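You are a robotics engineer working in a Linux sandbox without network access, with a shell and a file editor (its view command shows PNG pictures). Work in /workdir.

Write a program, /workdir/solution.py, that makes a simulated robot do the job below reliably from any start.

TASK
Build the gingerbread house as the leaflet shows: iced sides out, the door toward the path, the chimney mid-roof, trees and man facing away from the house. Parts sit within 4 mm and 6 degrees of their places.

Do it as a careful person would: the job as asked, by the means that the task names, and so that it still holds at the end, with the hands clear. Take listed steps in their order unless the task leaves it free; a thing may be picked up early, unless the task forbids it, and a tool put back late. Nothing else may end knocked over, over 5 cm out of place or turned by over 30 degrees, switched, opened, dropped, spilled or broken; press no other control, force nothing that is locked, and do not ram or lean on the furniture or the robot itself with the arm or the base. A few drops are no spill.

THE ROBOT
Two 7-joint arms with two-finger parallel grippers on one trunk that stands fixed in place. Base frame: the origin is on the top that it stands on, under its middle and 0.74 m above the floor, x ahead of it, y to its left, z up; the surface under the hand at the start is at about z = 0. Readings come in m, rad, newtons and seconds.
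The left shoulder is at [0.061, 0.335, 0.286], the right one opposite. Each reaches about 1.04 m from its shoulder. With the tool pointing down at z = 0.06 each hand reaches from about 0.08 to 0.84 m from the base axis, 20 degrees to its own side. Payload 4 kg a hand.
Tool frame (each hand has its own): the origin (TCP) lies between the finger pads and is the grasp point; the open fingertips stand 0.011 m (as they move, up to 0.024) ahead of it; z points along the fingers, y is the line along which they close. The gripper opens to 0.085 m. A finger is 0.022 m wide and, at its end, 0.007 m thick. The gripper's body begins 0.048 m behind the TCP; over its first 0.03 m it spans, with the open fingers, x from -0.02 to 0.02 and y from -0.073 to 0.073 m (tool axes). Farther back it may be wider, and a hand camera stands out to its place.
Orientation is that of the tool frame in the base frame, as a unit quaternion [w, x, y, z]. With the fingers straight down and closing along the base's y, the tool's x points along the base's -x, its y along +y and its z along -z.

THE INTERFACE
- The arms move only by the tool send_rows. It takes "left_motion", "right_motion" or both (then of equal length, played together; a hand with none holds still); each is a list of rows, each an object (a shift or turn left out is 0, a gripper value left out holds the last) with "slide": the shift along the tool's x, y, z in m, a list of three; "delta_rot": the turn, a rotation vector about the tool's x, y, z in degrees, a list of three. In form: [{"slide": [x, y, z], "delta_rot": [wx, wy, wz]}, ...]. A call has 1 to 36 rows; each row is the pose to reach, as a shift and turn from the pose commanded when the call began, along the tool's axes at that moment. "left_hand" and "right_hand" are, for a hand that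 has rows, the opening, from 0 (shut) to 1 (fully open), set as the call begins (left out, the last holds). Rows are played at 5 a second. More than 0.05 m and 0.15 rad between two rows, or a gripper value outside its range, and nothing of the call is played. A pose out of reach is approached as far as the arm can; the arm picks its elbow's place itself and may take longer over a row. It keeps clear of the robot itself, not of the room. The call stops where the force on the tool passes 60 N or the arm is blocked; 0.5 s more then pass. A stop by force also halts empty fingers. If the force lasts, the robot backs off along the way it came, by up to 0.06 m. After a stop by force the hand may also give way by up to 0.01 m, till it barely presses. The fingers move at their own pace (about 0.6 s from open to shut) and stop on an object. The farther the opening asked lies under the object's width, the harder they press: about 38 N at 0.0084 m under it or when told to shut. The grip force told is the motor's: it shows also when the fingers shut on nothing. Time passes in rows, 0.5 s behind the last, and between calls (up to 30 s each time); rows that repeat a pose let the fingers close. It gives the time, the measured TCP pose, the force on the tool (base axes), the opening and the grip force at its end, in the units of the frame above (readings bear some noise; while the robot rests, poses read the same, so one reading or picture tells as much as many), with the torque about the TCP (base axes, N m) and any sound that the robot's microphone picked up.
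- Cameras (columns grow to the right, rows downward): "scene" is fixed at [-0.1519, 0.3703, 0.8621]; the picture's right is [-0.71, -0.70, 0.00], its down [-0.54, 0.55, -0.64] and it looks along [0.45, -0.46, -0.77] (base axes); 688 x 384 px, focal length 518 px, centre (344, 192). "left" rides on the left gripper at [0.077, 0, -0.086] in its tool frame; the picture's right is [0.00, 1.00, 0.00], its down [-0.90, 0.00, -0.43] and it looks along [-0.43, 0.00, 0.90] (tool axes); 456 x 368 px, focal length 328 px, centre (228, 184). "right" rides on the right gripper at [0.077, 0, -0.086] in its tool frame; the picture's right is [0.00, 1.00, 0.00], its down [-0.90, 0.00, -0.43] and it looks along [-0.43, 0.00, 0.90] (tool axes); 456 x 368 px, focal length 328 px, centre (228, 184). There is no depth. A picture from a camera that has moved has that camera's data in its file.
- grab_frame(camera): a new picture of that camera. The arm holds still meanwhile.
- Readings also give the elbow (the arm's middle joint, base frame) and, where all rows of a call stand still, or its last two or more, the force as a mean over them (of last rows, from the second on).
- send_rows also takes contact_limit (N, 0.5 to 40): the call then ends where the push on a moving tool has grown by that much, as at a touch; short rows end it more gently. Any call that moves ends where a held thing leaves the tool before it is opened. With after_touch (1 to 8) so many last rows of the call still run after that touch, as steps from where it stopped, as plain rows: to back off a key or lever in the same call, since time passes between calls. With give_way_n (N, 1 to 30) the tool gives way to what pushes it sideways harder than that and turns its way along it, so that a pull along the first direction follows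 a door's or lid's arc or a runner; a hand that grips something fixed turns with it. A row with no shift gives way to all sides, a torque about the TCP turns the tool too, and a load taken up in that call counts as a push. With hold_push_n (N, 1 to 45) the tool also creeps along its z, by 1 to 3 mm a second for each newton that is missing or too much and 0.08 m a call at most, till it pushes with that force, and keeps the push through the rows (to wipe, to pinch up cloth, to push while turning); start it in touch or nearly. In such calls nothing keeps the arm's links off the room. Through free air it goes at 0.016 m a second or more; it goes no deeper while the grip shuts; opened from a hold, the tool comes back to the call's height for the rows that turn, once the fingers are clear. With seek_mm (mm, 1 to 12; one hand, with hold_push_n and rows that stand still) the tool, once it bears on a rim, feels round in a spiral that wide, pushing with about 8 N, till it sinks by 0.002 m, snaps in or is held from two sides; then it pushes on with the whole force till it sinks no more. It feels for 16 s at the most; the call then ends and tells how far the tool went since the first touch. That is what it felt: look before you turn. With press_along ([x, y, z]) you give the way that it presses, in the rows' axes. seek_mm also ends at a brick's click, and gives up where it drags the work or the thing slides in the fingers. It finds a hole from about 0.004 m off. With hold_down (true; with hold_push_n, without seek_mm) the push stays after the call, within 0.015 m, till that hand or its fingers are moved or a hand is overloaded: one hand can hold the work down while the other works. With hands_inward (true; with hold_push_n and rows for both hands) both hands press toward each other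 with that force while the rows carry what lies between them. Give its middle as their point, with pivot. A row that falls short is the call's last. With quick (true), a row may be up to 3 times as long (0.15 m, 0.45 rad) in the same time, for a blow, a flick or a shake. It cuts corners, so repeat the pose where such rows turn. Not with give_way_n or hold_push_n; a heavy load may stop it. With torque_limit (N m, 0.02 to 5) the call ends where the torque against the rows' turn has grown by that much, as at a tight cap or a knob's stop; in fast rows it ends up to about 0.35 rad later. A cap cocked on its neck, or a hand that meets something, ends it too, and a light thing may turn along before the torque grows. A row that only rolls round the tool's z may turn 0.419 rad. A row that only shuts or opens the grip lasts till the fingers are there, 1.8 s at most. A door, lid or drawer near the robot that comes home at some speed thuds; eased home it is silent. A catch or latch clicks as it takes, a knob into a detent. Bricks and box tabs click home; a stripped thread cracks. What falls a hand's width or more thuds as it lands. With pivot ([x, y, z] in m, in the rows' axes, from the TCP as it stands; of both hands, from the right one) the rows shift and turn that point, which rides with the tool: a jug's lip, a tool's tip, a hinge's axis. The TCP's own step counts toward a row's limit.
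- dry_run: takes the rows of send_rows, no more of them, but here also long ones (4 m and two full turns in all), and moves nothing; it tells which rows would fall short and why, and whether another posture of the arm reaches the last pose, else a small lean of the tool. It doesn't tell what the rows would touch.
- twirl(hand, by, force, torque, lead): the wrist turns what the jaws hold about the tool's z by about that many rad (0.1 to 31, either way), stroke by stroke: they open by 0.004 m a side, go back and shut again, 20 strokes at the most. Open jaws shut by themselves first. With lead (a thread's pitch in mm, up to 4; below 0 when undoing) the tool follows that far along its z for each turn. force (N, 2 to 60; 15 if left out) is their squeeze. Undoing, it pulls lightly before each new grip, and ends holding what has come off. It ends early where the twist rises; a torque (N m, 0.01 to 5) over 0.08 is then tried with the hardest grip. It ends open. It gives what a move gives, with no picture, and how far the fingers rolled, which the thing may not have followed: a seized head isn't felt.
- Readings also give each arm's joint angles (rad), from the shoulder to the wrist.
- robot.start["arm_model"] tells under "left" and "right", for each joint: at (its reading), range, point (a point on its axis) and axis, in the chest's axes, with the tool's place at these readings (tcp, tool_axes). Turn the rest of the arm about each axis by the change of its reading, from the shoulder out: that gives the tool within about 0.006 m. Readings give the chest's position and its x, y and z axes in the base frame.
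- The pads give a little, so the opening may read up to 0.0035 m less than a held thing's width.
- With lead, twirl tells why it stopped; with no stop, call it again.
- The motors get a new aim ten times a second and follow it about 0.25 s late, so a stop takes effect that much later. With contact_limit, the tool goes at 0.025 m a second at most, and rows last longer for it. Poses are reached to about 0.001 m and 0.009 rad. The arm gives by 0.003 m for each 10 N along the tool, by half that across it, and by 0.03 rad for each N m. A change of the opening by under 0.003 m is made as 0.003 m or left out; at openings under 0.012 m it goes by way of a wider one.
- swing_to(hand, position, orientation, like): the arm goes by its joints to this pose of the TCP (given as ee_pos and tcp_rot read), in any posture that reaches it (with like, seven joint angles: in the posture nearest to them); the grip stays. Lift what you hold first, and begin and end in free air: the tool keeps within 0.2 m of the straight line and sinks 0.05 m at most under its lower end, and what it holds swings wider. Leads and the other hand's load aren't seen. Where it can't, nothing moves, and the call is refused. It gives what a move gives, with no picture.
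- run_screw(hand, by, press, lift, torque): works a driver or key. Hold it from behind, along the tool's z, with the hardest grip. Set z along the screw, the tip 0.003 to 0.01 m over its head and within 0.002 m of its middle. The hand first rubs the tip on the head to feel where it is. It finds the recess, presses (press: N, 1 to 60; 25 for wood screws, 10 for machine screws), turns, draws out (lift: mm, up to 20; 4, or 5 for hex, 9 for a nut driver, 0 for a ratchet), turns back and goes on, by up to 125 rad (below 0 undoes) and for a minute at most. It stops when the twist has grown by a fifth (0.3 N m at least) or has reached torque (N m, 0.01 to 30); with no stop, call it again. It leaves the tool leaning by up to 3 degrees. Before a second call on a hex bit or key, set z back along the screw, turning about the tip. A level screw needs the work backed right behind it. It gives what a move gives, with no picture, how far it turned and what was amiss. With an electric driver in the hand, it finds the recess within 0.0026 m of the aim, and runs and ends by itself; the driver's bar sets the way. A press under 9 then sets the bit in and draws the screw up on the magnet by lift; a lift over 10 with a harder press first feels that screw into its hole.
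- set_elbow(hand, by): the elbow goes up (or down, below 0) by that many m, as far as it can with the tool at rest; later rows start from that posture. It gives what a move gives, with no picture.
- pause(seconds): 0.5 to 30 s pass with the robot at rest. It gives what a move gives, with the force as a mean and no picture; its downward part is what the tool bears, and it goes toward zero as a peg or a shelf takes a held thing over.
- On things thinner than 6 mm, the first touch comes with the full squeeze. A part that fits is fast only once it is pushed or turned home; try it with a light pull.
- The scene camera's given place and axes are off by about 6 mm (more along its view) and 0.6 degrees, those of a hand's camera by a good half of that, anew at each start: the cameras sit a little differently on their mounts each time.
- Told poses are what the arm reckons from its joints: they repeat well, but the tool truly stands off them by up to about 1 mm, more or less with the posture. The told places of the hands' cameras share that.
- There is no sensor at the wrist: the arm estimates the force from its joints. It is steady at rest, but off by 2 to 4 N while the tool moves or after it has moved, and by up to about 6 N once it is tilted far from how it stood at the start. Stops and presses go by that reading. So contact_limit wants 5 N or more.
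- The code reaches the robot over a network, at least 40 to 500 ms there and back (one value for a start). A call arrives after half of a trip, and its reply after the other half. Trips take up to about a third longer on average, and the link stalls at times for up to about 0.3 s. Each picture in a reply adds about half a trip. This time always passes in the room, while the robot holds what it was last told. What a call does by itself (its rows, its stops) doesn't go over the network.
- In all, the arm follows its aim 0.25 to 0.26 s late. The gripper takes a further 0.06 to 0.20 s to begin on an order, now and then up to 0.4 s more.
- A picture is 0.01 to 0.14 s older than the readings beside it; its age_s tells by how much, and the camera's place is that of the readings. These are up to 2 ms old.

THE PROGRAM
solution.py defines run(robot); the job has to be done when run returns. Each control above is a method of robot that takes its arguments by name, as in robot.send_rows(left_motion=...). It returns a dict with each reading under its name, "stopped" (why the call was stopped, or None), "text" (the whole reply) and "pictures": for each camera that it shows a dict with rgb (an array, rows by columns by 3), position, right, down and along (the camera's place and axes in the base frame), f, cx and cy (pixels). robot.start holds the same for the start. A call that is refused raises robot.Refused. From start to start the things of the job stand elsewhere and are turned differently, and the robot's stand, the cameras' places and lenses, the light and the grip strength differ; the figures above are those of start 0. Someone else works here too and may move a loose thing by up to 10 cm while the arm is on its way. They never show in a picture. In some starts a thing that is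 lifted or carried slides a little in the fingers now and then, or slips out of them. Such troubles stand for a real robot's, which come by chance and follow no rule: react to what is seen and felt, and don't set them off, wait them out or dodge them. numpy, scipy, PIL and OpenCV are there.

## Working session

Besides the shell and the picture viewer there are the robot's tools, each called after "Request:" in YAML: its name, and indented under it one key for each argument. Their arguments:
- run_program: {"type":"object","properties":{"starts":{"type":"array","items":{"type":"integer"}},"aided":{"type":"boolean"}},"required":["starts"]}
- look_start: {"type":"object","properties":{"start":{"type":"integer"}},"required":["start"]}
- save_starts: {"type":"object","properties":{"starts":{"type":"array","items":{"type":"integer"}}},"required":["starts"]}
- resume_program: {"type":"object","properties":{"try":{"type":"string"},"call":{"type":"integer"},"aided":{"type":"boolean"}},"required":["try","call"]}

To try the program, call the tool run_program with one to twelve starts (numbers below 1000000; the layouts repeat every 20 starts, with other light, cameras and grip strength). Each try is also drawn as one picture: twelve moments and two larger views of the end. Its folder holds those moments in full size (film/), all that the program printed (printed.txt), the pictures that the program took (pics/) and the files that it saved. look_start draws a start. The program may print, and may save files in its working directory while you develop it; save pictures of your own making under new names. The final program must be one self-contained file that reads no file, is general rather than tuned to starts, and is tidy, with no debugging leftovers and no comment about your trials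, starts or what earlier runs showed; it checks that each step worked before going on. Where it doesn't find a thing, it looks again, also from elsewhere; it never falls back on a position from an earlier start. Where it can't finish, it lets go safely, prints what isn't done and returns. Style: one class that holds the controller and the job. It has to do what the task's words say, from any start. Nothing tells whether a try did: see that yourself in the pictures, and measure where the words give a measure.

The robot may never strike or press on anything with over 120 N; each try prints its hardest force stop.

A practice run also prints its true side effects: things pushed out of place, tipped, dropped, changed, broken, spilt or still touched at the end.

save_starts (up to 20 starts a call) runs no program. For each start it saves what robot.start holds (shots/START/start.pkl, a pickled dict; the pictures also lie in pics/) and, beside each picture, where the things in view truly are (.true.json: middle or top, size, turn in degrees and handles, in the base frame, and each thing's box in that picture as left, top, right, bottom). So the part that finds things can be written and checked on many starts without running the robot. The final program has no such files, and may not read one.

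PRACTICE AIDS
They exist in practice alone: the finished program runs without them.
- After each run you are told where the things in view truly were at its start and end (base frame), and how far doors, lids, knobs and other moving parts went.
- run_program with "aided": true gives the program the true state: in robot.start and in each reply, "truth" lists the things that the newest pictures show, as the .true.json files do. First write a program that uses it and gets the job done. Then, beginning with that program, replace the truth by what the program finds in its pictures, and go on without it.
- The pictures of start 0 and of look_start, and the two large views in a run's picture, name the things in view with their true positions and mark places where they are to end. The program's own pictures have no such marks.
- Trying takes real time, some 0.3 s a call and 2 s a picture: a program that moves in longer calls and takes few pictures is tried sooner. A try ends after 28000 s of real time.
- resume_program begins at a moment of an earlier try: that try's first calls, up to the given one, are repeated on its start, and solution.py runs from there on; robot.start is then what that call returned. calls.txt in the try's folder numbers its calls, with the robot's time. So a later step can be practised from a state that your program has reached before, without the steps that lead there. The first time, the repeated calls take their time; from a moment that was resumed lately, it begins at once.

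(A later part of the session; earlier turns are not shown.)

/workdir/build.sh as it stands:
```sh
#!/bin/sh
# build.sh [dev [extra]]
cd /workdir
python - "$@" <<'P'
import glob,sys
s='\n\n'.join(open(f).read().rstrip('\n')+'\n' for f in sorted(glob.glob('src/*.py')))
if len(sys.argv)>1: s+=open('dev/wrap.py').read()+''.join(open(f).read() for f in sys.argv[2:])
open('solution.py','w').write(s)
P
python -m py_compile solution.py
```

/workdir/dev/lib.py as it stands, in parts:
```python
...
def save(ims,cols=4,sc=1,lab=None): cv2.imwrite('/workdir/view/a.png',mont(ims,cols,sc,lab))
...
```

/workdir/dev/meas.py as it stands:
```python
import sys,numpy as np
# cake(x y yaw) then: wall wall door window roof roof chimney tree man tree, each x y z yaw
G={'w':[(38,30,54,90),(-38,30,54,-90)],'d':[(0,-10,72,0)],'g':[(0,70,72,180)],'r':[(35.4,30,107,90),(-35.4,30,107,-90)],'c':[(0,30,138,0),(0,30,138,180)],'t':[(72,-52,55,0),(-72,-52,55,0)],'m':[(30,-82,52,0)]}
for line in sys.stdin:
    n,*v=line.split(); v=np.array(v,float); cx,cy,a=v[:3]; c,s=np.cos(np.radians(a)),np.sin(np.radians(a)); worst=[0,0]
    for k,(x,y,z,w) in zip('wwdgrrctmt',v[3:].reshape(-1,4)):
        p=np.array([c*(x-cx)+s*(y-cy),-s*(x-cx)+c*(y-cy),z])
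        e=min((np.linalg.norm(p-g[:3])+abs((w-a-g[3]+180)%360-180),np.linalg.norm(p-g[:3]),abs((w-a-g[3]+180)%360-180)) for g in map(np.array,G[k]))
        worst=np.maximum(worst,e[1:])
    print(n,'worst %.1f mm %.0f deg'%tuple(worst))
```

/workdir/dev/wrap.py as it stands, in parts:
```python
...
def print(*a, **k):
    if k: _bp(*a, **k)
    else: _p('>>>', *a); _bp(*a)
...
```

```bash
cd /workdir; python dev/meas.py <<'E'
165 326 5 -91
357 43 54 179
355 -33 54 -1
316 6 72 -92
396 4 72 88
358 40 107 178
356 -31 107 -2
357 5 138 88
276 78 55 -91
244 -22 52 -91
273 -65 55 -91
171 271 37 -89
301 0 54 1
300 76 54 -179
261 38 72 -89
340 39 72 91
300 74 107 -179
301 3 107 1
300 38 138 -89
218 107 55 -89
190 6 52 -89
221 -35 55 -89
174 316 20 -93
343 -19 54 -3
347 57 54 177
305 21 72 -93
385 17 72 87
348 54 107 177
344 -17 107 -3
345 19 138 -93
267 94 55 -93
232 -5 52 -93
260 -50 55 -93
E
```

```text
165 worst 0.0 mm 0 deg
357 worst 0.0 mm 0 deg
355 worst 0.0 mm 0 deg
316 worst 0.0 mm 0 deg
396 worst 0.0 mm 0 deg
358 worst 0.0 mm 0 deg
356 worst 0.0 mm 0 deg
357 worst 0.0 mm 0 deg
276 worst 0.0 mm 0 deg
244 worst 0.0 mm 0 deg
273 worst 0.0 mm 0 deg
171 worst 0.0 mm 0 deg
301 worst 0.0 mm 0 deg
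300 worst 0.0 mm 0 deg
261 worst 0.0 mm 0 deg
340 worst 0.0 mm 0 deg
300 worst 0.0 mm 0 deg
301 worst 0.0 mm 0 deg
300 worst 0.0 mm 0 deg
218 worst 0.0 mm 0 deg
190 worst 0.0 mm 0 deg
221 worst 0.0 mm 0 deg
174 worst 0.0 mm 0 deg
343 worst 0.0 mm 0 deg
347 worst 0.0 mm 0 deg
305 worst 0.0 mm 0 deg
385 worst 0.0 mm 0 deg
348 worst 0.0 mm 0 deg
344 worst 0.0 mm 0 deg
345 worst 0.0 mm 0 deg
267 worst 0.0 mm 0 deg
232 worst 0.0 mm 0 deg
260 worst 0.0 mm 0 deg
```

```bash
cd /workdir; python dev/meas.py <<'E'
165 326 5 -91 357 43 54 179 355 -33 54 -1 316 6 72 -92 396 4 72 88 358 40 107 178 356 -31 107 -2 357 5 138 88 276 78 55 -91 244 -22 52 -91 273 -65 55 -91
167 360 42 -6 402 68 54 84 326 76 54 -96 359 32 72 -6 368 111 72 174 399 68 107 84 328 75 107 -96 364 71 138 174 284 -2 55 -6 381 -43 52 -6
171 271 37 -89 301 0 54 1 300 76 54 -179 261 38 72 -89 340 39 72 91 300 74 107 -179 301 3 107 1 300 38 138 -89 218 107 55 -89 190 6 52 -89 221 -35 55 -89
174 316 20 -93 343 -19 54 -3 347 57 54 177 305 21 72 -93 385 17 72 87 348 54 107 177 344 -17 107 -3 345 19 138 -93 267 94 55 -93 232 -5 52 -93 260 -50 55 -93
E
./build.sh; grep -c '' solution.py; grep -nE 'truth|_p\(|INDUCED|open\(' solution.py; awk 'length>120' solution.py | wc -l; md5sum solution.py; cp solution.py dev/solution_v047.py; rm -rf src_bak_047; cp -r src src_bak_047
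```

```text
165 worst 1.6 mm 1 deg
167 worst 1.2 mm 0 deg
171 worst 1.3 mm 0 deg
174 worst 1.1 mm 0 deg
1813
0
e63538ce587bc63f1cc4f4f13acc6507  solution.py
```

View /workdir/runs/046_start167/film.png

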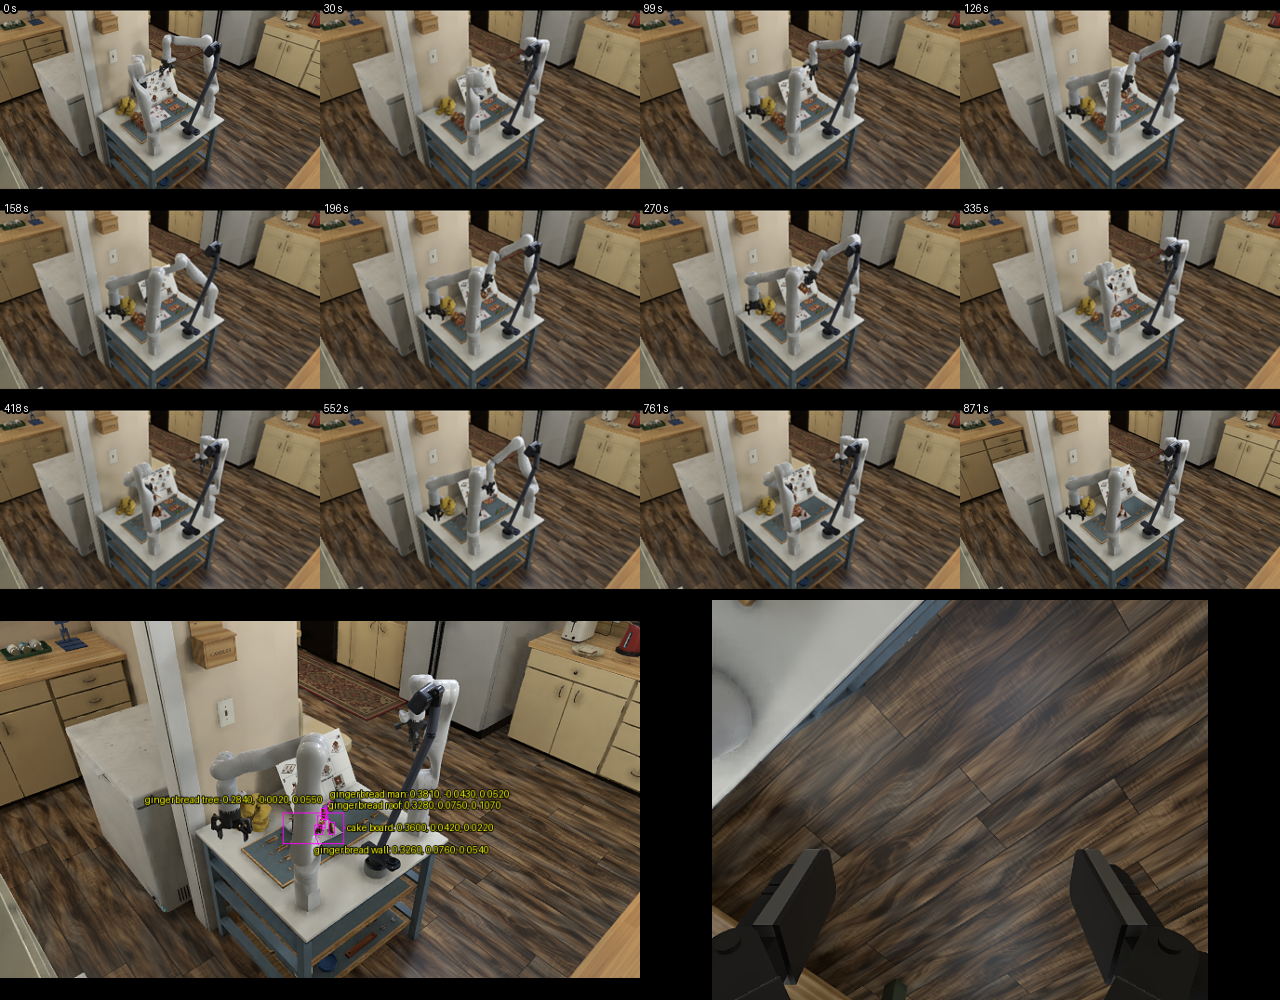

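Request:
run_program:
  starts: [250,251,252,253,254,255,256,257,258,259]

```text
start 250: the program ran to its end; ended at 685 s after 362 calls; force stops 0; side effects: none; picture: runs/047_start250/film.png
truly, at the start (base frame, m): cake board middle [0.32, 0.003, 0.022], turned -90.0 degrees; gingerbread wall middle [0.231, 0.193, 0.044], turned -90.0 degrees; gingerbread wall middle [0.291, 0.193, 0.044], turned -90.0 degrees; gingerbread door gable middle [0.356, 0.198, 0.062], turned -90.0 degrees; gingerbread window gable middle [0.426, 0.197, 0.062], turned -90.0 degrees; gingerbread roof middle [0.32, -0.174, 0.023], turned 97.0 degrees; gingerbread roof middle [0.423, -0.188, 0.023], turned -90.0 degrees; gingerbread chimney middle [0.41, -0.299, 0.033], turned -172.0 degrees; gingerbread tree middle [0.244, -0.142, 0.045], turned -90.0 degrees; gingerbread man middle [0.244, -0.209, 0.042], turned -90.0 degrees; gingerbread tree middle [0.244, -0.277, 0.045], turned -90.0 degrees; leaflet middle [0.6, -0.175, 0.133], turned -90.0 degrees; yellow t-shirt middle [0.624, 0.186, 0.035], its own corners (two of the hem, then the upper outer ends) [[0.648, 0.126, 0.001], [0.601, 0.177, 0.001], [0.635, 0.292, 0.001], [0.663, 0.21, 0.001]], the middle of its top edge [0.645, 0.202, 0.077], 17% lying open; parts board middle [0.325, 0.003, 0.011], turned -90.0 degrees
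truly, at the end (base frame, m): cake board middle [0.32, 0.003, 0.022], turned -90.0 degrees; gingerbread wall middle [0.35, 0.04, 0.054], turned 180.0 degrees; gingerbread wall middle [0.35, -0.036, 0.054], turned 0.0 degrees; gingerbread door gable middle [0.31, 0.003, 0.072], turned -90.0 degrees; gingerbread window gable middle [0.39, 0.003, 0.072], turned 90.0 degrees; gingerbread roof middle [0.35, 0.038, 0.107], turned 180.0 degrees; gingerbread roof middle [0.35, -0.033, 0.107], turned 0.0 degrees; gingerbread chimney middle [0.351, 0.003, 0.138], turned 90.0 degrees; gingerbread tree middle [0.268, 0.075, 0.055], turned -90.0 degrees; gingerbread man middle [0.238, -0.026, 0.052], turned -90.0 degrees; gingerbread tree middle [0.268, -0.068, 0.055], turned -90.0 degrees
The gingerbread house is built.

start 251: the program ran to its end; ended at 1043 s after 456 calls; force stops 0; side effects: none; picture: runs/047_start251/film.png
truly, at the start (base frame, m): cake board middle [0.271, 0.037, 0.022], turned -89.0 degrees; gingerbread wall middle [0.178, 0.226, 0.044], turned -89.0 degrees; gingerbread wall middle [0.238, 0.227, 0.044], turned -89.0 degrees; gingerbread door gable middle [0.303, 0.233, 0.062], turned -89.0 degrees; gingerbread window gable middle [0.373, 0.234, 0.062], turned -89.0 degrees; gingerbread roof middle [0.278, -0.153, 0.023], turned -89.0 degrees; gingerbread roof middle [0.378, -0.151, 0.023], turned -89.0 degrees; gingerbread chimney middle [0.237, -0.254, 0.033], turned -23.0 degrees; gingerbread tree middle [0.198, -0.109, 0.045], turned -89.0 degrees; gingerbread man middle [0.2, -0.176, 0.042], turned -89.0 degrees; gingerbread tree middle [0.201, -0.244, 0.045], turned -89.0 degrees; leaflet middle [0.55,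 -0.175, 0.133], turned -90.0 degrees; yellow t-shirt middle [0.574, 0.186, 0.035], its own corners (two of the hem, then the upper outer ends) [[0.598, 0.126, 0.001], [0.551, 0.177, 0.001], [0.585, 0.292, 0.001], [0.613, 0.211, 0.001]], the middle of its top edge [0.595, 0.202, 0.077], 17% lying open; parts board middle [0.276, 0.037, 0.011], turned -89.0 degrees
truly, at the end (base frame, m): cake board middle [0.271, 0.037, 0.022], turned -89.0 degrees; gingerbread wall middle [0.301, -0.001, 0.054], turned 1.0 degrees; gingerbread wall middle [0.301, 0.075, 0.054], turned -179.0 degrees; gingerbread door gable middle [0.261, 0.037, 0.072], turned -89.0 degrees; gingerbread window gable middle [0.341, 0.037, 0.072], turned 91.0 degrees; gingerbread roof middle [0.301, 0.073, 0.107], turned -179.0 degrees; gingerbread roof middle [0.301, 0.001, 0.107], turned 0.0 degrees; gingerbread chimney middle [0.302, 0.037, 0.138], turned 91.0 degrees; gingerbread tree middle [0.217, 0.109, 0.055], turned -89.0 degrees; gingerbread man middle [0.189, 0.005, 0.052], turned -89.0 degrees; gingerbread tree middle [0.22, -0.035, 0.055], turned -90.0 degrees
Looking again: the roof has moved in the fingers so that it cannot be set in.
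Looking again: the left hand got no hold on the roof.
Looking again: the roof has moved in the fingers so that it cannot be set in.
The gingerbread house is built.

start 252: the program ran to its end; ended at 638 s after 301 calls; force stops 0; side effects: none; picture: runs/047_start252/film.png
truly, at the start (base frame, m): cake board middle [0.32, -0.045, 0.022], turned -89.0 degrees; gingerbread wall middle [0.228, 0.144, 0.044], turned -89.0 degrees; gingerbread wall middle [0.288, 0.145, 0.044], turned -89.0 degrees; gingerbread door gable middle [0.353, 0.151, 0.062], turned -89.0 degrees; gingerbread window gable middle [0.423, 0.152, 0.062], turned -89.0 degrees; gingerbread roof middle [0.327, -0.235, 0.023], turned -89.0 degrees; gingerbread roof middle [0.427, -0.233, 0.023], turned -89.0 degrees; gingerbread chimney middle [0.326, -0.326, 0.033], turned -55.0 degrees; gingerbread tree middle [0.247, -0.191, 0.045], turned -89.0 degrees; gingerbread man middle [0.248, -0.258, 0.042], turned -89.0 degrees; gingerbread tree middle [0.249, -0.326, 0.045], turned -89.0 degrees; leaflet middle [0.604, -0.191, 0.133], turned -90.0 degrees; parts board middle [0.325, -0.045, 0.011], turned -89.0 degrees; yellow t-shirt middle [0.624, 0.136, 0.035], its own corners (two of the hem, then the upper outer ends) [[0.648, 0.076, 0.001], [0.601, 0.127, 0.001], [0.635, 0.242, 0.001], [0.663, 0.16, 0.001]], the middle of its top edge [0.645, 0.152, 0.077], 17% lying open
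truly, at the end (base frame, m): cake board middle [0.32, -0.045, 0.022], turned -89.0 degrees; gingerbread wall middle [0.35, -0.007, 0.054], turned -179.0 degrees; gingerbread wall middle [0.351, -0.083, 0.054], turned 1.0 degrees; gingerbread door gable middle [0.311, -0.045, 0.072], turned -89.0 degrees; gingerbread window gable middle [0.391, -0.044, 0.072], turned 91.0 degrees; gingerbread roof middle [0.351, -0.009, 0.107], turned -179.0 degrees; gingerbread roof middle [0.352, -0.08, 0.107], turned 1.0 degrees; gingerbread chimney middle [0.351, -0.045, 0.138], turned 91.0 degrees; gingerbread tree middle [0.269, -0.118, 0.055], turned -89.0 degrees; gingerbread man middle [0.238, -0.075, 0.052], turned -90.0 degrees; gingerbread tree middle [0.267, 0.027, 0.055], turned -89.0 degrees
The gingerbread house is built.

start 253: the program ran to its end; ended at 804 s after 345 calls; force stops 0; side effects: none; picture: runs/047_start253/film.png
truly, at the start (base frame, m): cake board middle [0.321, 0.018, 0.022], turned -88.0 degrees; gingerbread wall middle [0.285, 0.207, 0.044], turned -88.0 degrees; gingerbread door gable middle [0.35, 0.214, 0.062], turned -88.0 degrees; gingerbread window gable middle [0.42, 0.216, 0.062], turned -88.0 degrees; gingerbread roof middle [0.334, -0.163, 0.023], turned 80.0 degrees; gingerbread roof middle [0.431, -0.169, 0.023], turned -88.0 degrees; gingerbread chimney middle [0.411, -0.299, 0.033], turned -123.0 degrees; gingerbread tree middle [0.251, -0.129, 0.045], turned -88.0 degrees; gingerbread man middle [0.253, -0.196, 0.042], turned -88.0 degrees; gingerbread tree middle [0.255, -0.264, 0.045], turned -88.0 degrees; leaflet middle [0.6, -0.175, 0.133], turned -90.0 degrees; yellow t-shirt middle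 [0.624, 0.186, 0.035], its own corners (two of the hem, then the upper outer ends) [[0.648, 0.126, 0.001], [0.601, 0.177, 0.001], [0.635, 0.292, 0.001], [0.663, 0.211, 0.001]], the middle of its top edge [0.645, 0.202, 0.077], 17% lying open; parts board middle [0.326, 0.018, 0.011], turned -88.0 degrees
truly, at the end (base frame, m): cake board middle [0.321, 0.018, 0.022], turned -88.0 degrees; gingerbread wall middle [0.35, 0.058, 0.054], turned -178.0 degrees; gingerbread wall middle [0.352, -0.018, 0.054], turned 2.0 degrees; gingerbread door gable middle [0.311, 0.018, 0.072], turned -88.0 degrees; gingerbread window gable middle [0.391, 0.021, 0.072], turned 92.0 degrees; gingerbread roof middle [0.351, 0.055, 0.107], turned -178.0 degrees; gingerbread roof middle [0.352, -0.016, 0.107], turned 2.0 degrees; gingerbread chimney middle [0.352, 0.02, 0.138], turned -88.0 degrees; gingerbread tree middle [0.267, 0.089, 0.055], turned -88.0 degrees; gingerbread man middle [0.24, -0.015, 0.052], turned -89.0 degrees; gingerbread tree middle [0.271, -0.055, 0.055], turned -89.0 degrees
Looking again: the chimney slipped out of the right hand.
The gingerbread house is built.

start 254: the program ran to its end; ended at 729 s after 370 calls; force stops 0; side effects: none; picture: runs/047_start254/film.png
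truly, at the start (base frame, m): cake board middle [0.316, 0.02, 0.022], turned -93.0 degrees; gingerbread wall middle [0.236, 0.215, 0.044], turned -93.0 degrees; gingerbread wall middle [0.295, 0.212, 0.044], turned -93.0 degrees; gingerbread door gable middle [0.361, 0.213, 0.062], turned -93.0 degrees; gingerbread window gable middle [0.431, 0.21, 0.062], turned -93.0 degrees; gingerbread roof middle [0.31, -0.17, 0.023], turned -93.0 degrees; gingerbread roof middle [0.41, -0.175, 0.023], turned -93.0 degrees; gingerbread chimney middle [0.42, -0.341, 0.015], turned -100.0 degrees; gingerbread tree middle [0.233, -0.121, 0.045], turned -93.0 degrees; gingerbread man middle [0.23, -0.187, 0.042], turned -93.0 degrees; gingerbread tree middle [0.227, -0.255, 0.045], turned -93.0 degrees; leaflet middle [0.6, -0.175, 0.133], turned -90.0 degrees; yellow t-shirt middle [0.624, 0.186, 0.035], its own corners (two of the hem, then the upper outer ends) [[0.648, 0.126, 0.001], [0.601, 0.177, 0.001], [0.635, 0.292, 0.001], [0.663, 0.21, 0.001]], the middle of its top edge [0.645, 0.202, 0.077], 17% lying open; parts board middle [0.321, 0.02, 0.011], turned -93.0 degrees
truly, at the end (base frame, m): cake board middle [0.316, 0.02, 0.022], turned -93.0 degrees; gingerbread wall middle [0.348, 0.057, 0.054], turned 178.0 degrees; gingerbread wall middle [0.344, -0.019, 0.054], turned -2.0 degrees; gingerbread door gable middle [0.306, 0.021, 0.072], turned -93.0 degrees; gingerbread window gable middle [0.386, 0.018, 0.072], turned 87.0 degrees; gingerbread roof middle [0.349, 0.055, 0.107], turned 178.0 degrees; gingerbread roof middle [0.343, -0.016, 0.107], turned -2.0 degrees; gingerbread chimney middle [0.345, 0.019, 0.138], turned -92.0 degrees; gingerbread tree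 middle [0.267, 0.096, 0.055], turned -93.0 degrees; gingerbread man middle [0.232, -0.005, 0.052], turned -93.0 degrees; gingerbread tree middle [0.26, -0.05, 0.055], turned -93.0 degrees
Looking again: the man slipped out of the left hand.
The gingerbread house is built.

start 255: the program ran to its end; ended at 699 s after 320 calls; force stops 0; side effects: none; picture: runs/047_start255/film.png
truly, at the start (base frame, m): cake board middle [0.32, 0.044, 0.022], turned -91.0 degrees; gingerbread wall middle [0.292, 0.235, 0.044], turned -91.0 degrees; gingerbread door gable middle [0.357, 0.239, 0.062], turned -91.0 degrees; gingerbread window gable middle [0.427, 0.238, 0.062], turned -91.0 degrees; gingerbread roof middle [0.322, -0.146, 0.023], turned -91.0 degrees; gingerbread roof middle [0.422, -0.147, 0.023], turned -91.0 degrees; gingerbread chimney middle [0.455, -0.32, 0.015], turned -64.0 degrees; gingerbread tree middle [0.244, -0.1, 0.045], turned -91.0 degrees; gingerbread man middle [0.243, -0.167, 0.042], turned -91.0 degrees; gingerbread tree middle [0.243, -0.235, 0.045], turned -91.0 degrees; leaflet middle [0.602, -0.17, 0.133], turned -88.0 degrees; yellow t-shirt middle [0.624, 0.186, 0.035], its own corners (two of the hem, then the upper outer ends) [[0.648, 0.126, 0.001], [0.601, 0.177, 0.001], [0.635, 0.292, 0.001], [0.663, 0.21, 0.001]], the middle of its top edge [0.645, 0.202, 0.077], 17% lying open; parts board middle [0.325, 0.044, 0.011], turned -91.0 degrees
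truly, at the end (base frame, m): cake board middle [0.32, 0.044, 0.022], turned -91.0 degrees; gingerbread wall middle [0.351, 0.082, 0.054], turned -180.0 degrees; gingerbread wall middle [0.351, 0.006, 0.054], turned 0.0 degrees; gingerbread door gable middle [0.311, 0.045, 0.072], turned -90.0 degrees; gingerbread window gable middle [0.391, 0.044, 0.072], turned 90.0 degrees; gingerbread roof middle [0.351, 0.08, 0.107], turned 180.0 degrees; gingerbread roof middle [0.351, 0.009, 0.107], turned 0.0 degrees; gingerbread chimney middle [0.351, 0.044, 0.138], turned -90.0 degrees; gingerbread tree middle [0.27, 0.117, 0.055], turned -91.0 degrees; gingerbread man middle [0.238, 0.015, 0.052], turned -91.0 degrees; gingerbread tree middle [0.268, -0.027, 0.055], turned -91.0 degrees
The gingerbread house is built.

start 256: the program ran to its end; ended at 636 s after 322 calls; force stops 0; side effects: none; picture: runs/047_start256/film.png
truly, at the start (base frame, m): cake board middle [0.307, 0.032, 0.022], turned -93.0 degrees; gingerbread wall middle [0.228, 0.227, 0.044], turned -93.0 degrees; gingerbread wall middle [0.288, 0.224, 0.044], turned -93.0 degrees; gingerbread door gable middle [0.353, 0.225, 0.062], turned -93.0 degrees; gingerbread window gable middle [0.423, 0.221, 0.062], turned -93.0 degrees; gingerbread roof middle [0.301, -0.158, 0.023], turned -93.0 degrees; gingerbread roof middle [0.4, -0.163, 0.023], turned -93.0 degrees; gingerbread chimney middle [0.402, -0.296, 0.033], turned 42.0 degrees; gingerbread tree middle [0.224, -0.108, 0.045], turned -93.0 degrees; gingerbread man middle [0.22, -0.175, 0.042], turned -93.0 degrees; gingerbread tree middle [0.217, -0.243, 0.045], turned -93.0 degrees; leaflet middle [0.6,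 -0.17, 0.133], turned -92.0 degrees; yellow t-shirt middle [0.624, 0.186, 0.035], its own corners (two of the hem, then the upper outer ends) [[0.648, 0.126, 0.001], [0.601, 0.177, 0.001], [0.635, 0.292, 0.001], [0.663, 0.211, 0.001]], the middle of its top edge [0.645, 0.202, 0.077], 17% lying open; parts board middle [0.312, 0.032, 0.011], turned -93.0 degrees
truly, at the end (base frame, m): cake board middle [0.307, 0.032, 0.022], turned -93.0 degrees; gingerbread wall middle [0.34, 0.068, 0.054], turned 177.0 degrees; gingerbread wall middle [0.335, -0.008, 0.054], turned -3.0 degrees; gingerbread door gable middle [0.298, 0.032, 0.072], turned -93.0 degrees; gingerbread window gable middle [0.377, 0.028, 0.072], turned 87.0 degrees; gingerbread roof middle [0.339, 0.065, 0.107], turned 177.0 degrees; gingerbread roof middle [0.335, -0.006, 0.107], turned -3.0 degrees; gingerbread chimney middle [0.338, 0.03, 0.138], turned 87.0 degrees; gingerbread tree middle [0.259, 0.107, 0.055], turned -93.0 degrees; gingerbread man middle [0.224, 0.006, 0.052], turned -93.0 degrees; gingerbread tree middle [0.251, -0.036, 0.055], turned -93.0 degrees
The gingerbread house is built.

start 257: the program ran to its end; ended at 894 s after 405 calls; force stops 0; side effects: none; picture: runs/047_start257/film.png
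truly, at the start (base frame, m): cake board middle [0.332, -0.025, 0.022], turned -90.0 degrees; gingerbread wall middle [0.24, 0.165, 0.044], turned -90.0 degrees; gingerbread wall middle [0.3, 0.165, 0.044], turned -90.0 degrees; gingerbread door gable middle [0.365, 0.171, 0.062], turned -90.0 degrees; gingerbread window gable middle [0.435, 0.171, 0.062], turned -90.0 degrees; gingerbread roof middle [0.337, -0.215, 0.023], turned -90.0 degrees; gingerbread roof middle [0.437, -0.214, 0.023], turned -90.0 degrees; gingerbread chimney middle [0.454, -0.338, 0.033], turned 20.0 degrees; gingerbread tree middle [0.257, -0.17, 0.045], turned -90.0 degrees; gingerbread man middle [0.258, -0.237, 0.042], turned -90.0 degrees; gingerbread tree middle [0.258, -0.305, 0.045], turned -90.0 degrees; yellow t-shirt middle [0.624, 0.136, 0.035], its own corners (two of the hem, then the upper outer ends) [[0.648, 0.076, 0.001], [0.601, 0.127, 0.001], [0.635, 0.242, 0.001], [0.663, 0.16, 0.001]], the middle of its top edge [0.645, 0.152, 0.077], 17% lying open; leaflet middle [0.6, -0.225, 0.133], turned -90.0 degrees; parts board middle [0.337, -0.025, 0.011], turned -90.0 degrees
truly, at the end (base frame, m): cake board middle [0.331, -0.025, 0.022], turned -90.0 degrees; gingerbread wall middle [0.361, 0.014, 0.054], turned 180.0 degrees; gingerbread wall middle [0.361, -0.062, 0.054], turned 0.0 degrees; gingerbread door gable middle [0.321, -0.024, 0.072], turned -90.0 degrees; gingerbread window gable middle [0.401, -0.024, 0.072], turned 90.0 degrees; gingerbread roof middle [0.362, 0.011, 0.107], turned 180.0 degrees; gingerbread roof middle [0.361, -0.06, 0.107], turned 0.0 degrees; gingerbread chimney middle [0.361, -0.024, 0.138], turned -90.0 degrees; gingerbread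 tree middle [0.279, 0.046, 0.055], turned -90.0 degrees; gingerbread man middle [0.249, -0.056, 0.052], turned -90.0 degrees; gingerbread tree middle [0.279, -0.097, 0.055], turned -90.0 degrees
Looking again: the tree is not in its place.
The gingerbread house is built.

start 258: the program ran to its end; ended at 604 s after 303 calls; force stops 0; side effects: none; picture: runs/047_start258/film.png
truly, at the start (base frame, m): cake board middle [0.283, 0.037, 0.022], turned -94.0 degrees; gingerbread wall middle [0.236, 0.214, 0.044], turned -89.0 degrees; gingerbread wall middle [0.296, 0.215, 0.044], turned -89.0 degrees; gingerbread door gable middle [0.361, 0.221, 0.062], turned -89.0 degrees; gingerbread window gable middle [0.431, 0.223, 0.062], turned -89.0 degrees; gingerbread roof middle [0.336, -0.164, 0.023], turned -89.0 degrees; gingerbread roof middle [0.436, -0.162, 0.023], turned -89.0 degrees; gingerbread chimney middle [0.307, -0.259, 0.033], turned -51.0 degrees; gingerbread tree middle [0.257, -0.12, 0.045], turned -89.0 degrees; gingerbread man middle [0.258, -0.187, 0.042], turned -89.0 degrees; gingerbread tree middle [0.259, -0.255, 0.045], turned -89.0 degrees; leaflet middle [0.6, -0.175, 0.133], turned -90.0 degrees; parts board middle [0.334, 0.026, 0.011], turned -89.0 degrees; yellow t-shirt middle [0.624, 0.186, 0.035], its own corners (two of the hem, then the upper outer ends) [[0.648, 0.126, 0.001], [0.601, 0.177, 0.001], [0.635, 0.292, 0.001], [0.663, 0.21, 0.001]], the middle of its top edge [0.645, 0.202, 0.077], 17% lying open
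truly, at the end (base frame, m): cake board middle [0.283, 0.037, 0.022], turned -94.0 degrees; gingerbread wall middle [0.315, 0.074, 0.054], turned 176.0 degrees; gingerbread wall middle [0.31, -0.002, 0.054], turned -4.0 degrees; gingerbread door gable middle [0.273, 0.039, 0.072], turned -94.0 degrees; gingerbread window gable middle [0.352, 0.033, 0.072], turned 86.0 degrees; gingerbread roof middle [0.311, 0.0, 0.107], turned -4.0 degrees; gingerbread roof middle [0.316, 0.071, 0.107], turned 176.0 degrees; gingerbread chimney middle [0.313, 0.036, 0.138], turned 86.0 degrees; gingerbread tree middle [0.236, 0.112, 0.055], turned -94.0 degrees; gingerbread man middle [0.2, 0.013, 0.052], turned -94.0 degrees; gingerbread tree middle [0.227, -0.031, 0.055], turned -94.0 degrees
The gingerbread house is built.

start 259: the program ran to its end; ended at 798 s after 348 calls; force stops 0; side effects: none; picture: runs/047_start259/film.png
truly, at the start (base frame, m): cake board middle [0.325, 0.005, 0.022], turned -89.0 degrees; gingerbread wall middle [0.232, 0.194, 0.044], turned -89.0 degrees; gingerbread wall middle [0.292, 0.195, 0.044], turned -89.0 degrees; gingerbread door gable middle [0.356, 0.201, 0.062], turned -89.0 degrees; gingerbread window gable middle [0.426, 0.203, 0.062], turned -89.0 degrees; gingerbread roof middle [0.333, -0.184, 0.023], turned -89.0 degrees; gingerbread roof middle [0.433, -0.182, 0.023], turned -89.0 degrees; gingerbread chimney middle [0.464, -0.306, 0.033], turned 165.0 degrees; gingerbread tree middle [0.253, -0.141, 0.045], turned -89.0 degrees; gingerbread man middle [0.255, -0.208, 0.042], turned -89.0 degrees; gingerbread tree middle [0.256, -0.276, 0.045], turned -89.0 degrees; leaflet middle [0.605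, -0.169, 0.133], turned -89.0 degrees; yellow t-shirt middle [0.624, 0.186, 0.035], its own corners (two of the hem, then the upper outer ends) [[0.648, 0.126, 0.001], [0.601, 0.177, 0.001], [0.635, 0.292, 0.001], [0.663, 0.21, 0.001]], the middle of its top edge [0.645, 0.202, 0.077], 17% lying open; parts board middle [0.33, 0.006, 0.011], turned -89.0 degrees
truly, at the end (base frame, m): cake board middle [0.325, 0.005, 0.022], turned -89.0 degrees; gingerbread wall middle [0.355, 0.045, 0.054], turned -179.0 degrees; gingerbread wall middle [0.357, -0.031, 0.054], turned 1.0 degrees; gingerbread door gable middle [0.316, 0.006, 0.072], turned -89.0 degrees; gingerbread window gable middle [0.396, 0.008, 0.072], turned 91.0 degrees; gingerbread roof middle [0.355, 0.042, 0.107], turned -179.0 degrees; gingerbread roof middle [0.357, -0.029, 0.107], turned 1.0 degrees; gingerbread chimney middle [0.356, 0.007, 0.138], turned 91.0 degrees; gingerbread tree middle [0.273, 0.076, 0.055], turned -89.0 degrees; gingerbread man middle [0.244, -0.027, 0.052], turned -89.0 degrees; gingerbread tree middle [0.275, -0.068, 0.055], turned -89.0 degrees
Looking again: the tree is not where it was.
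The gingerbread house is built.
```

```bash
cd /workdir; md5sum solution.py dev/solution_v047.py; python dev/meas.py <<'E'
250 320 3 -90 350 40 54 180 350 -36 54 0 310 3 72 -90 390 3 72 90 350 38 107 180 350 -33 107 0 351 3 138 90 268 75 55 -90 238 -26 52 -90 268 -68 55 -90
251 271 37 -89 301 -1 54 1 301 75 54 -179 261 37 72 -89 341 37 72 91 301 73 107 -179 301 1 107 0 302 37 138 91 217 109 55 -89 189 5 52 -89 220 -35 55 -90
252 320 -45 -89 350 -7 54 -179 351 -83 54 1 311 -45 72 -89 391 -44 72 91 351 -9 107 -179 352 -80 107 1 351 -45 138 91 269 -118 55 -89 238 -75 52 -90 267 27 55 -89
253 321 18 -88 350 58 54 -178 352 -18 54 2 311 18 72 -88 391 21 72 92 351 55 107 -178 352 -16 107 2 352 20 138 -88 267 89 55 -88 240 -15 52 -89 271 -55 55 -89
254 316 20 -93 348 57 54 178 344 -19 54 -2 306 21 72 -93 386 18 72 87 349 55 107 178 343 -16 107 -2 345 19 138 -92 267 96 55 -93 232 -5 52 -93 260 -50 55 -93
255 320 44 -91 351 82 54 -180 351 6 54 0 311 45 72 -90 391 44 72 90 351 80 107 180 351 9 107 0 351 44 138 -90 270 117 55 -91 238 15 52 -91 268 -27 55 -91
256 307 32 -93 340 68 54 177 335 -8 54 -3 298 32 72 -93 377 28 72 87 339 65 107 177 335 -6 107 -3 338 30 138 87 259 107 55 -93 224 6 52 -93 251 -36 55 -93
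257 331 -25 -90 361 14 54 180 361 -62 54 0 321 -24 72 -90 401 -24 72 90 362 11 107 180 361 -60 107 0 361 -24 138 -90 279 46 55 -90 249 -56 52 -90 279 -97 55 -90
258 283 37 -94 315 74 54 176 310 -2 54 -4 273 39 72 -94 352 33 72 86 311 0 107 -4 316 71 107 176 313 36 138 86 236 112 55 -94 200 13 52 -94 227 -31 55 -94
259 325 5 -89 355 45 54 -179 357 -31 54 1 316 6 72 -89 396 8 72 91 355 42 107 -179 357 -29 107 1 356 7 138 91 273 76 55 -89 244 -27 52 -89 275 -68 55 -89
E
ls runs/047_start257 runs/047_start257/pics | head -30; grep -n . runs/047_start257/calls.txt | sed -n '1,5p'; for s in 250 251 252 253 254 255 256 257 258 259; do echo $s; cat runs/047_start$s/printed.txt; done
```

```text
e63538ce587bc63f1cc4f4f13acc6507  solution.py
e63538ce587bc63f1cc4f4f13acc6507  dev/solution_v047.py
250 worst 1.0 mm 0 deg
251 worst 1.3 mm 1 deg
252 worst 1.6 mm 1 deg
253 worst 1.4 mm 1 deg
254 worst 1.7 mm 1 deg
255 worst 1.9 mm 1 deg
256 worst 1.2 mm 0 deg
257 worst 1.2 mm 0 deg
258 worst 1.3 mm 0 deg
259 worst 2.0 mm 0 deg
runs/047_start257:
calls.txt
film
film.png
pics
printed.txt
solution.py

runs/047_start257/pics:
000_left.json
000_left.png
000_right.json
000_right.png
000_scene.json
000_scene.png
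007_left.json
007_left.png
010_left.json
010_left.png
012_left.json
012_left.png
016_left.json
016_left.png
019_left.json
019_left.png
021_left.json
021_left.png
024_left.json
024_left.png
028_right.json
1:1 4.9 s send_rows
2:2 6.1 s send_rows
3:3 11.7 s swing_to
4:4 15.6 s send_rows
5:5 15.9 s grab_frame
250
The gingerbread house is built.
251
Looking again: the roof has moved in the fingers so that it cannot be set in.
Looking again: the left hand got no hold on the roof.
Looking again: the roof has moved in the fingers so that it cannot be set in.
The gingerbread house is built.
252
The gingerbread house is built.
253
Looking again: the chimney slipped out of the right hand.
The gingerbread house is built.
254
Looking again: the man slipped out of the left hand.
The gingerbread house is built.
255
The gingerbread house is built.
256
The gingerbread house is built.
257
Looking again: the tree is not in its place.
The gingerbread house is built.
258
The gingerbread house is built.
259
Looking again: the tree is not where it was.
The gingerbread house is built.
```

View /workdir/runs/047_start257/film.png

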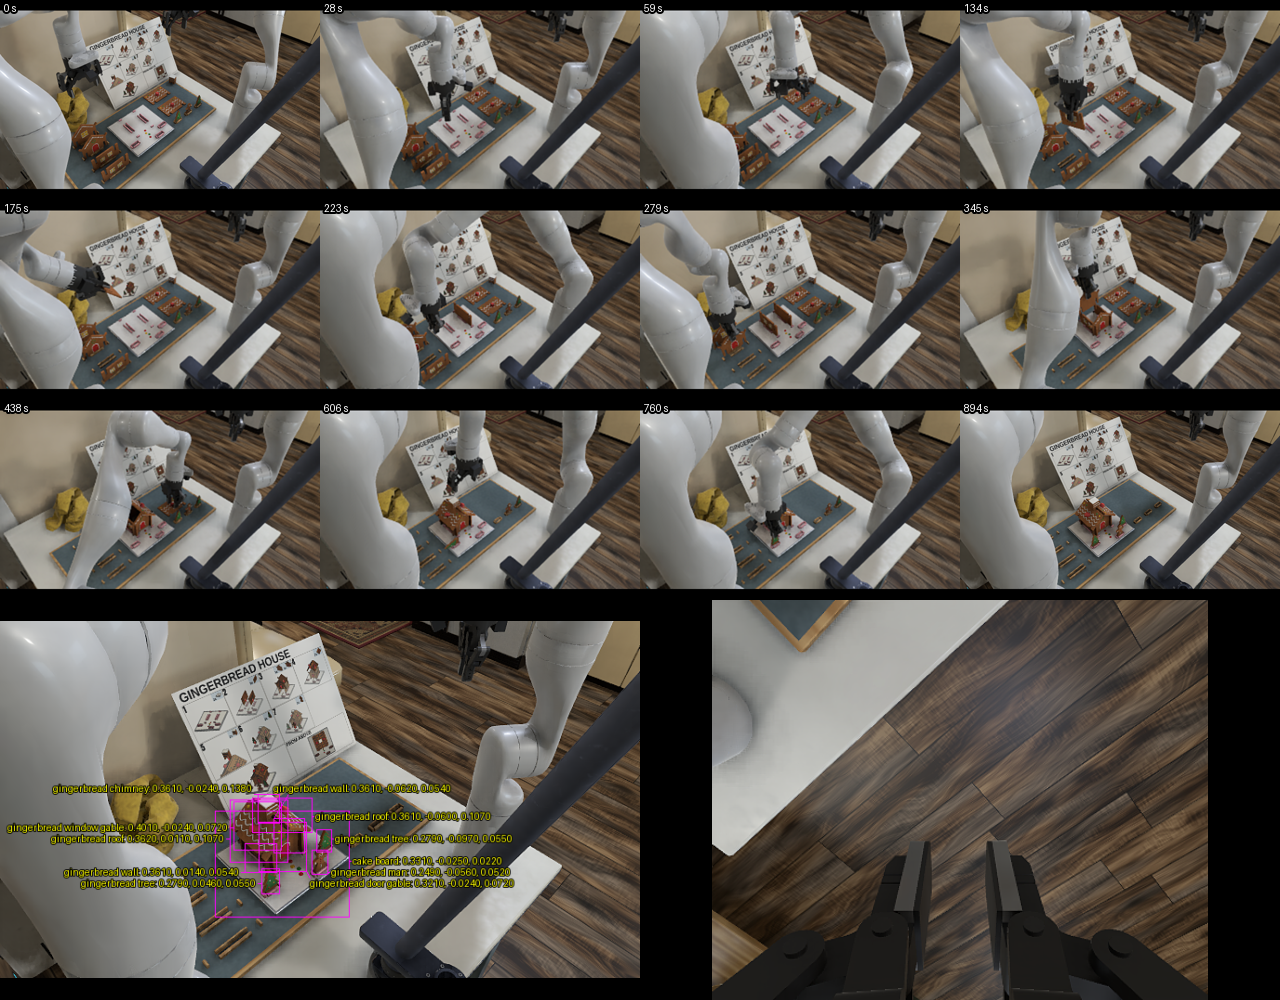

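```bash
cd /workdir; ls runs/047_start257/film; awk '$2>520 && $2<800' runs/047_start257/calls.txt | grep -E 'grab_frame' | tr '\n' ';' | cut -c1-2500; ls runs/047_start257/pics | grep png | tr '\n' ' '
```

```text
00_0s.png
01_28s.png
02_59s.png
03_134s.png
04_175s.png
05_223s.png
06_279s.png
07_345s.png
08_438s.png
09_606s.png
10_760s.png
11_894s.png
231 520.2 s grab_frame;234 525.3 s grab_frame;238 537.4 s grab_frame;243 550.0 s grab_frame;246 556.3 s grab_frame;249 560.1 s grab_frame;251 564.5 s grab_frame;253 567.1 s grab_frame;255 569.0 s grab_frame;258 573.2 s grab_frame;261 577.6 s grab_frame;264 582.1 s grab_frame;267 586.6 s grab_frame;270 591.3 s grab_frame;272 595.9 s grab_frame;275 602.4 s grab_frame;277 606.8 s grab_frame;280 614.9 s grab_frame;282 617.6 s grab_frame;284 621.4 s grab_frame;286 625.0 s grab_frame;290 635.1 s grab_frame;292 639.5 s grab_frame;296 649.6 s grab_frame;298 652.7 s grab_frame;300 656.5 s grab_frame;302 660.0 s grab_frame;307 690.5 s grab_frame;310 696.7 s grab_frame;313 700.9 s grab_frame;316 711.9 s grab_frame;322 725.2 s grab_frame;325 731.4 s grab_frame;330 743.4 s grab_frame;334 755.5 s grab_frame;336 758.0 s grab_frame;339 763.1 s grab_frame;342 767.6 s grab_frame;345 774.1 s grab_frame;354 795.6 s grab_frame;
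000_left.png 000_right.png 000_scene.png 007_left.png 010_left.png 012_left.png 016_left.png 019_left.png 021_left.png 024_left.png 028_right.png 030_right.png 035_right.png 038_right.png 041_right.png 043_right.png 052_left.png 056_left.png 059_left.png 067_left.png 075_right.png 076_left.png 083_left.png 085_left.png 088_left.png 092_left.png 095_left.png 097_left.png 107_right.png 110_right.png 114_right.png 116_right.png 118_right.png 122_right.png 125_right.png 127_right.png 134_left.png 137_left.png 141_left.png 143_left.png 145_left.png 150_left.png 153_left.png 156_left.png 163_left.png 166_left.png 170_left.png 174_left.png 176_left.png 181_left.png 184_left.png 186_left.png 194_right.png 200_right.png 203_right.png 205_right.png 208_right.png 211_right.png 214_right.png 222_left.png 228_left.png 232_left.png 235_left.png 238_left.png 241_left.png 243_left.png 252_right.png 257_right.png 260_right.png 263_right.png 264_right.png 265_right.png 268_right.png 271_right.png 275_right.png 281_right.png 284_right.png 287_right.png 289_right.png 291_right.png 293_right.png 297_right.png 300_right.png 303_right.png 306_right.png 309_right.png 311_right.png 314_right.png 317_right.png 320_right.png 322_right.png 324_right.png 326_right.png 330_left.png 333_left.png 337_left.png 339_left.png 341_left.png 343_left.png 349_left.png 352_left.png 355_left.png 358_left.png 365_right.png 368_right.png 373_right.png 377_right.png 379_right.png 383_right.png 386_right.png 389_right.png 398_left.png 402_left.png 405_left.png 407_left.png 409_left.png 412_left.png 415_left.png 417_left.png 422_left.png 426_left.png 429_left.png 431_left.png 433_left.png 436_left.png 439_left.png 441_left.png 444_left.png 446_left.png 449_left.png 
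```

View /workdir/runs/047_start257/film/09_606s.png

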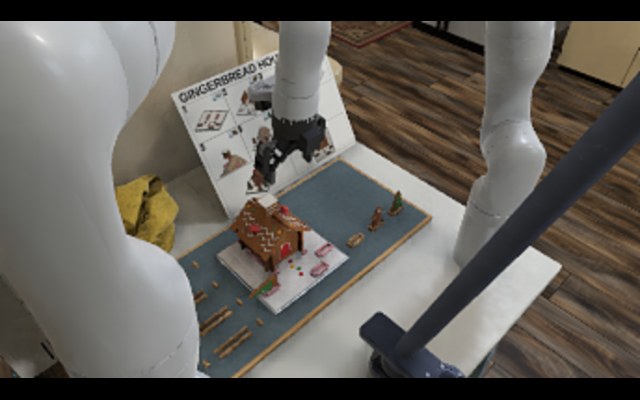

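```bash
cd /workdir; python - <<'P'
from PIL import Image, ImageDraw
import glob,os
fs=[f for f in sorted(glob.glob('runs/047_start257/pics/*.png')) if 250<=int(os.path.basename(f)[:3])<=392]
W,H=228,184;c=7
im=Image.new('RGB',(W*c,H*((len(fs)+c-1)//c)))
for i,f in enumerate(fs):
    t=Image.open(f).convert('RGB').resize((W,H)); ImageDraw.Draw(t).text((2,2),os.path.basename(f)[:-4],fill='yellow'); im.paste(t,(i%c*W,i//c*H))
im.save('view/m257.png'); print(im.size)
P
```

```text
(1596, 1288)
```

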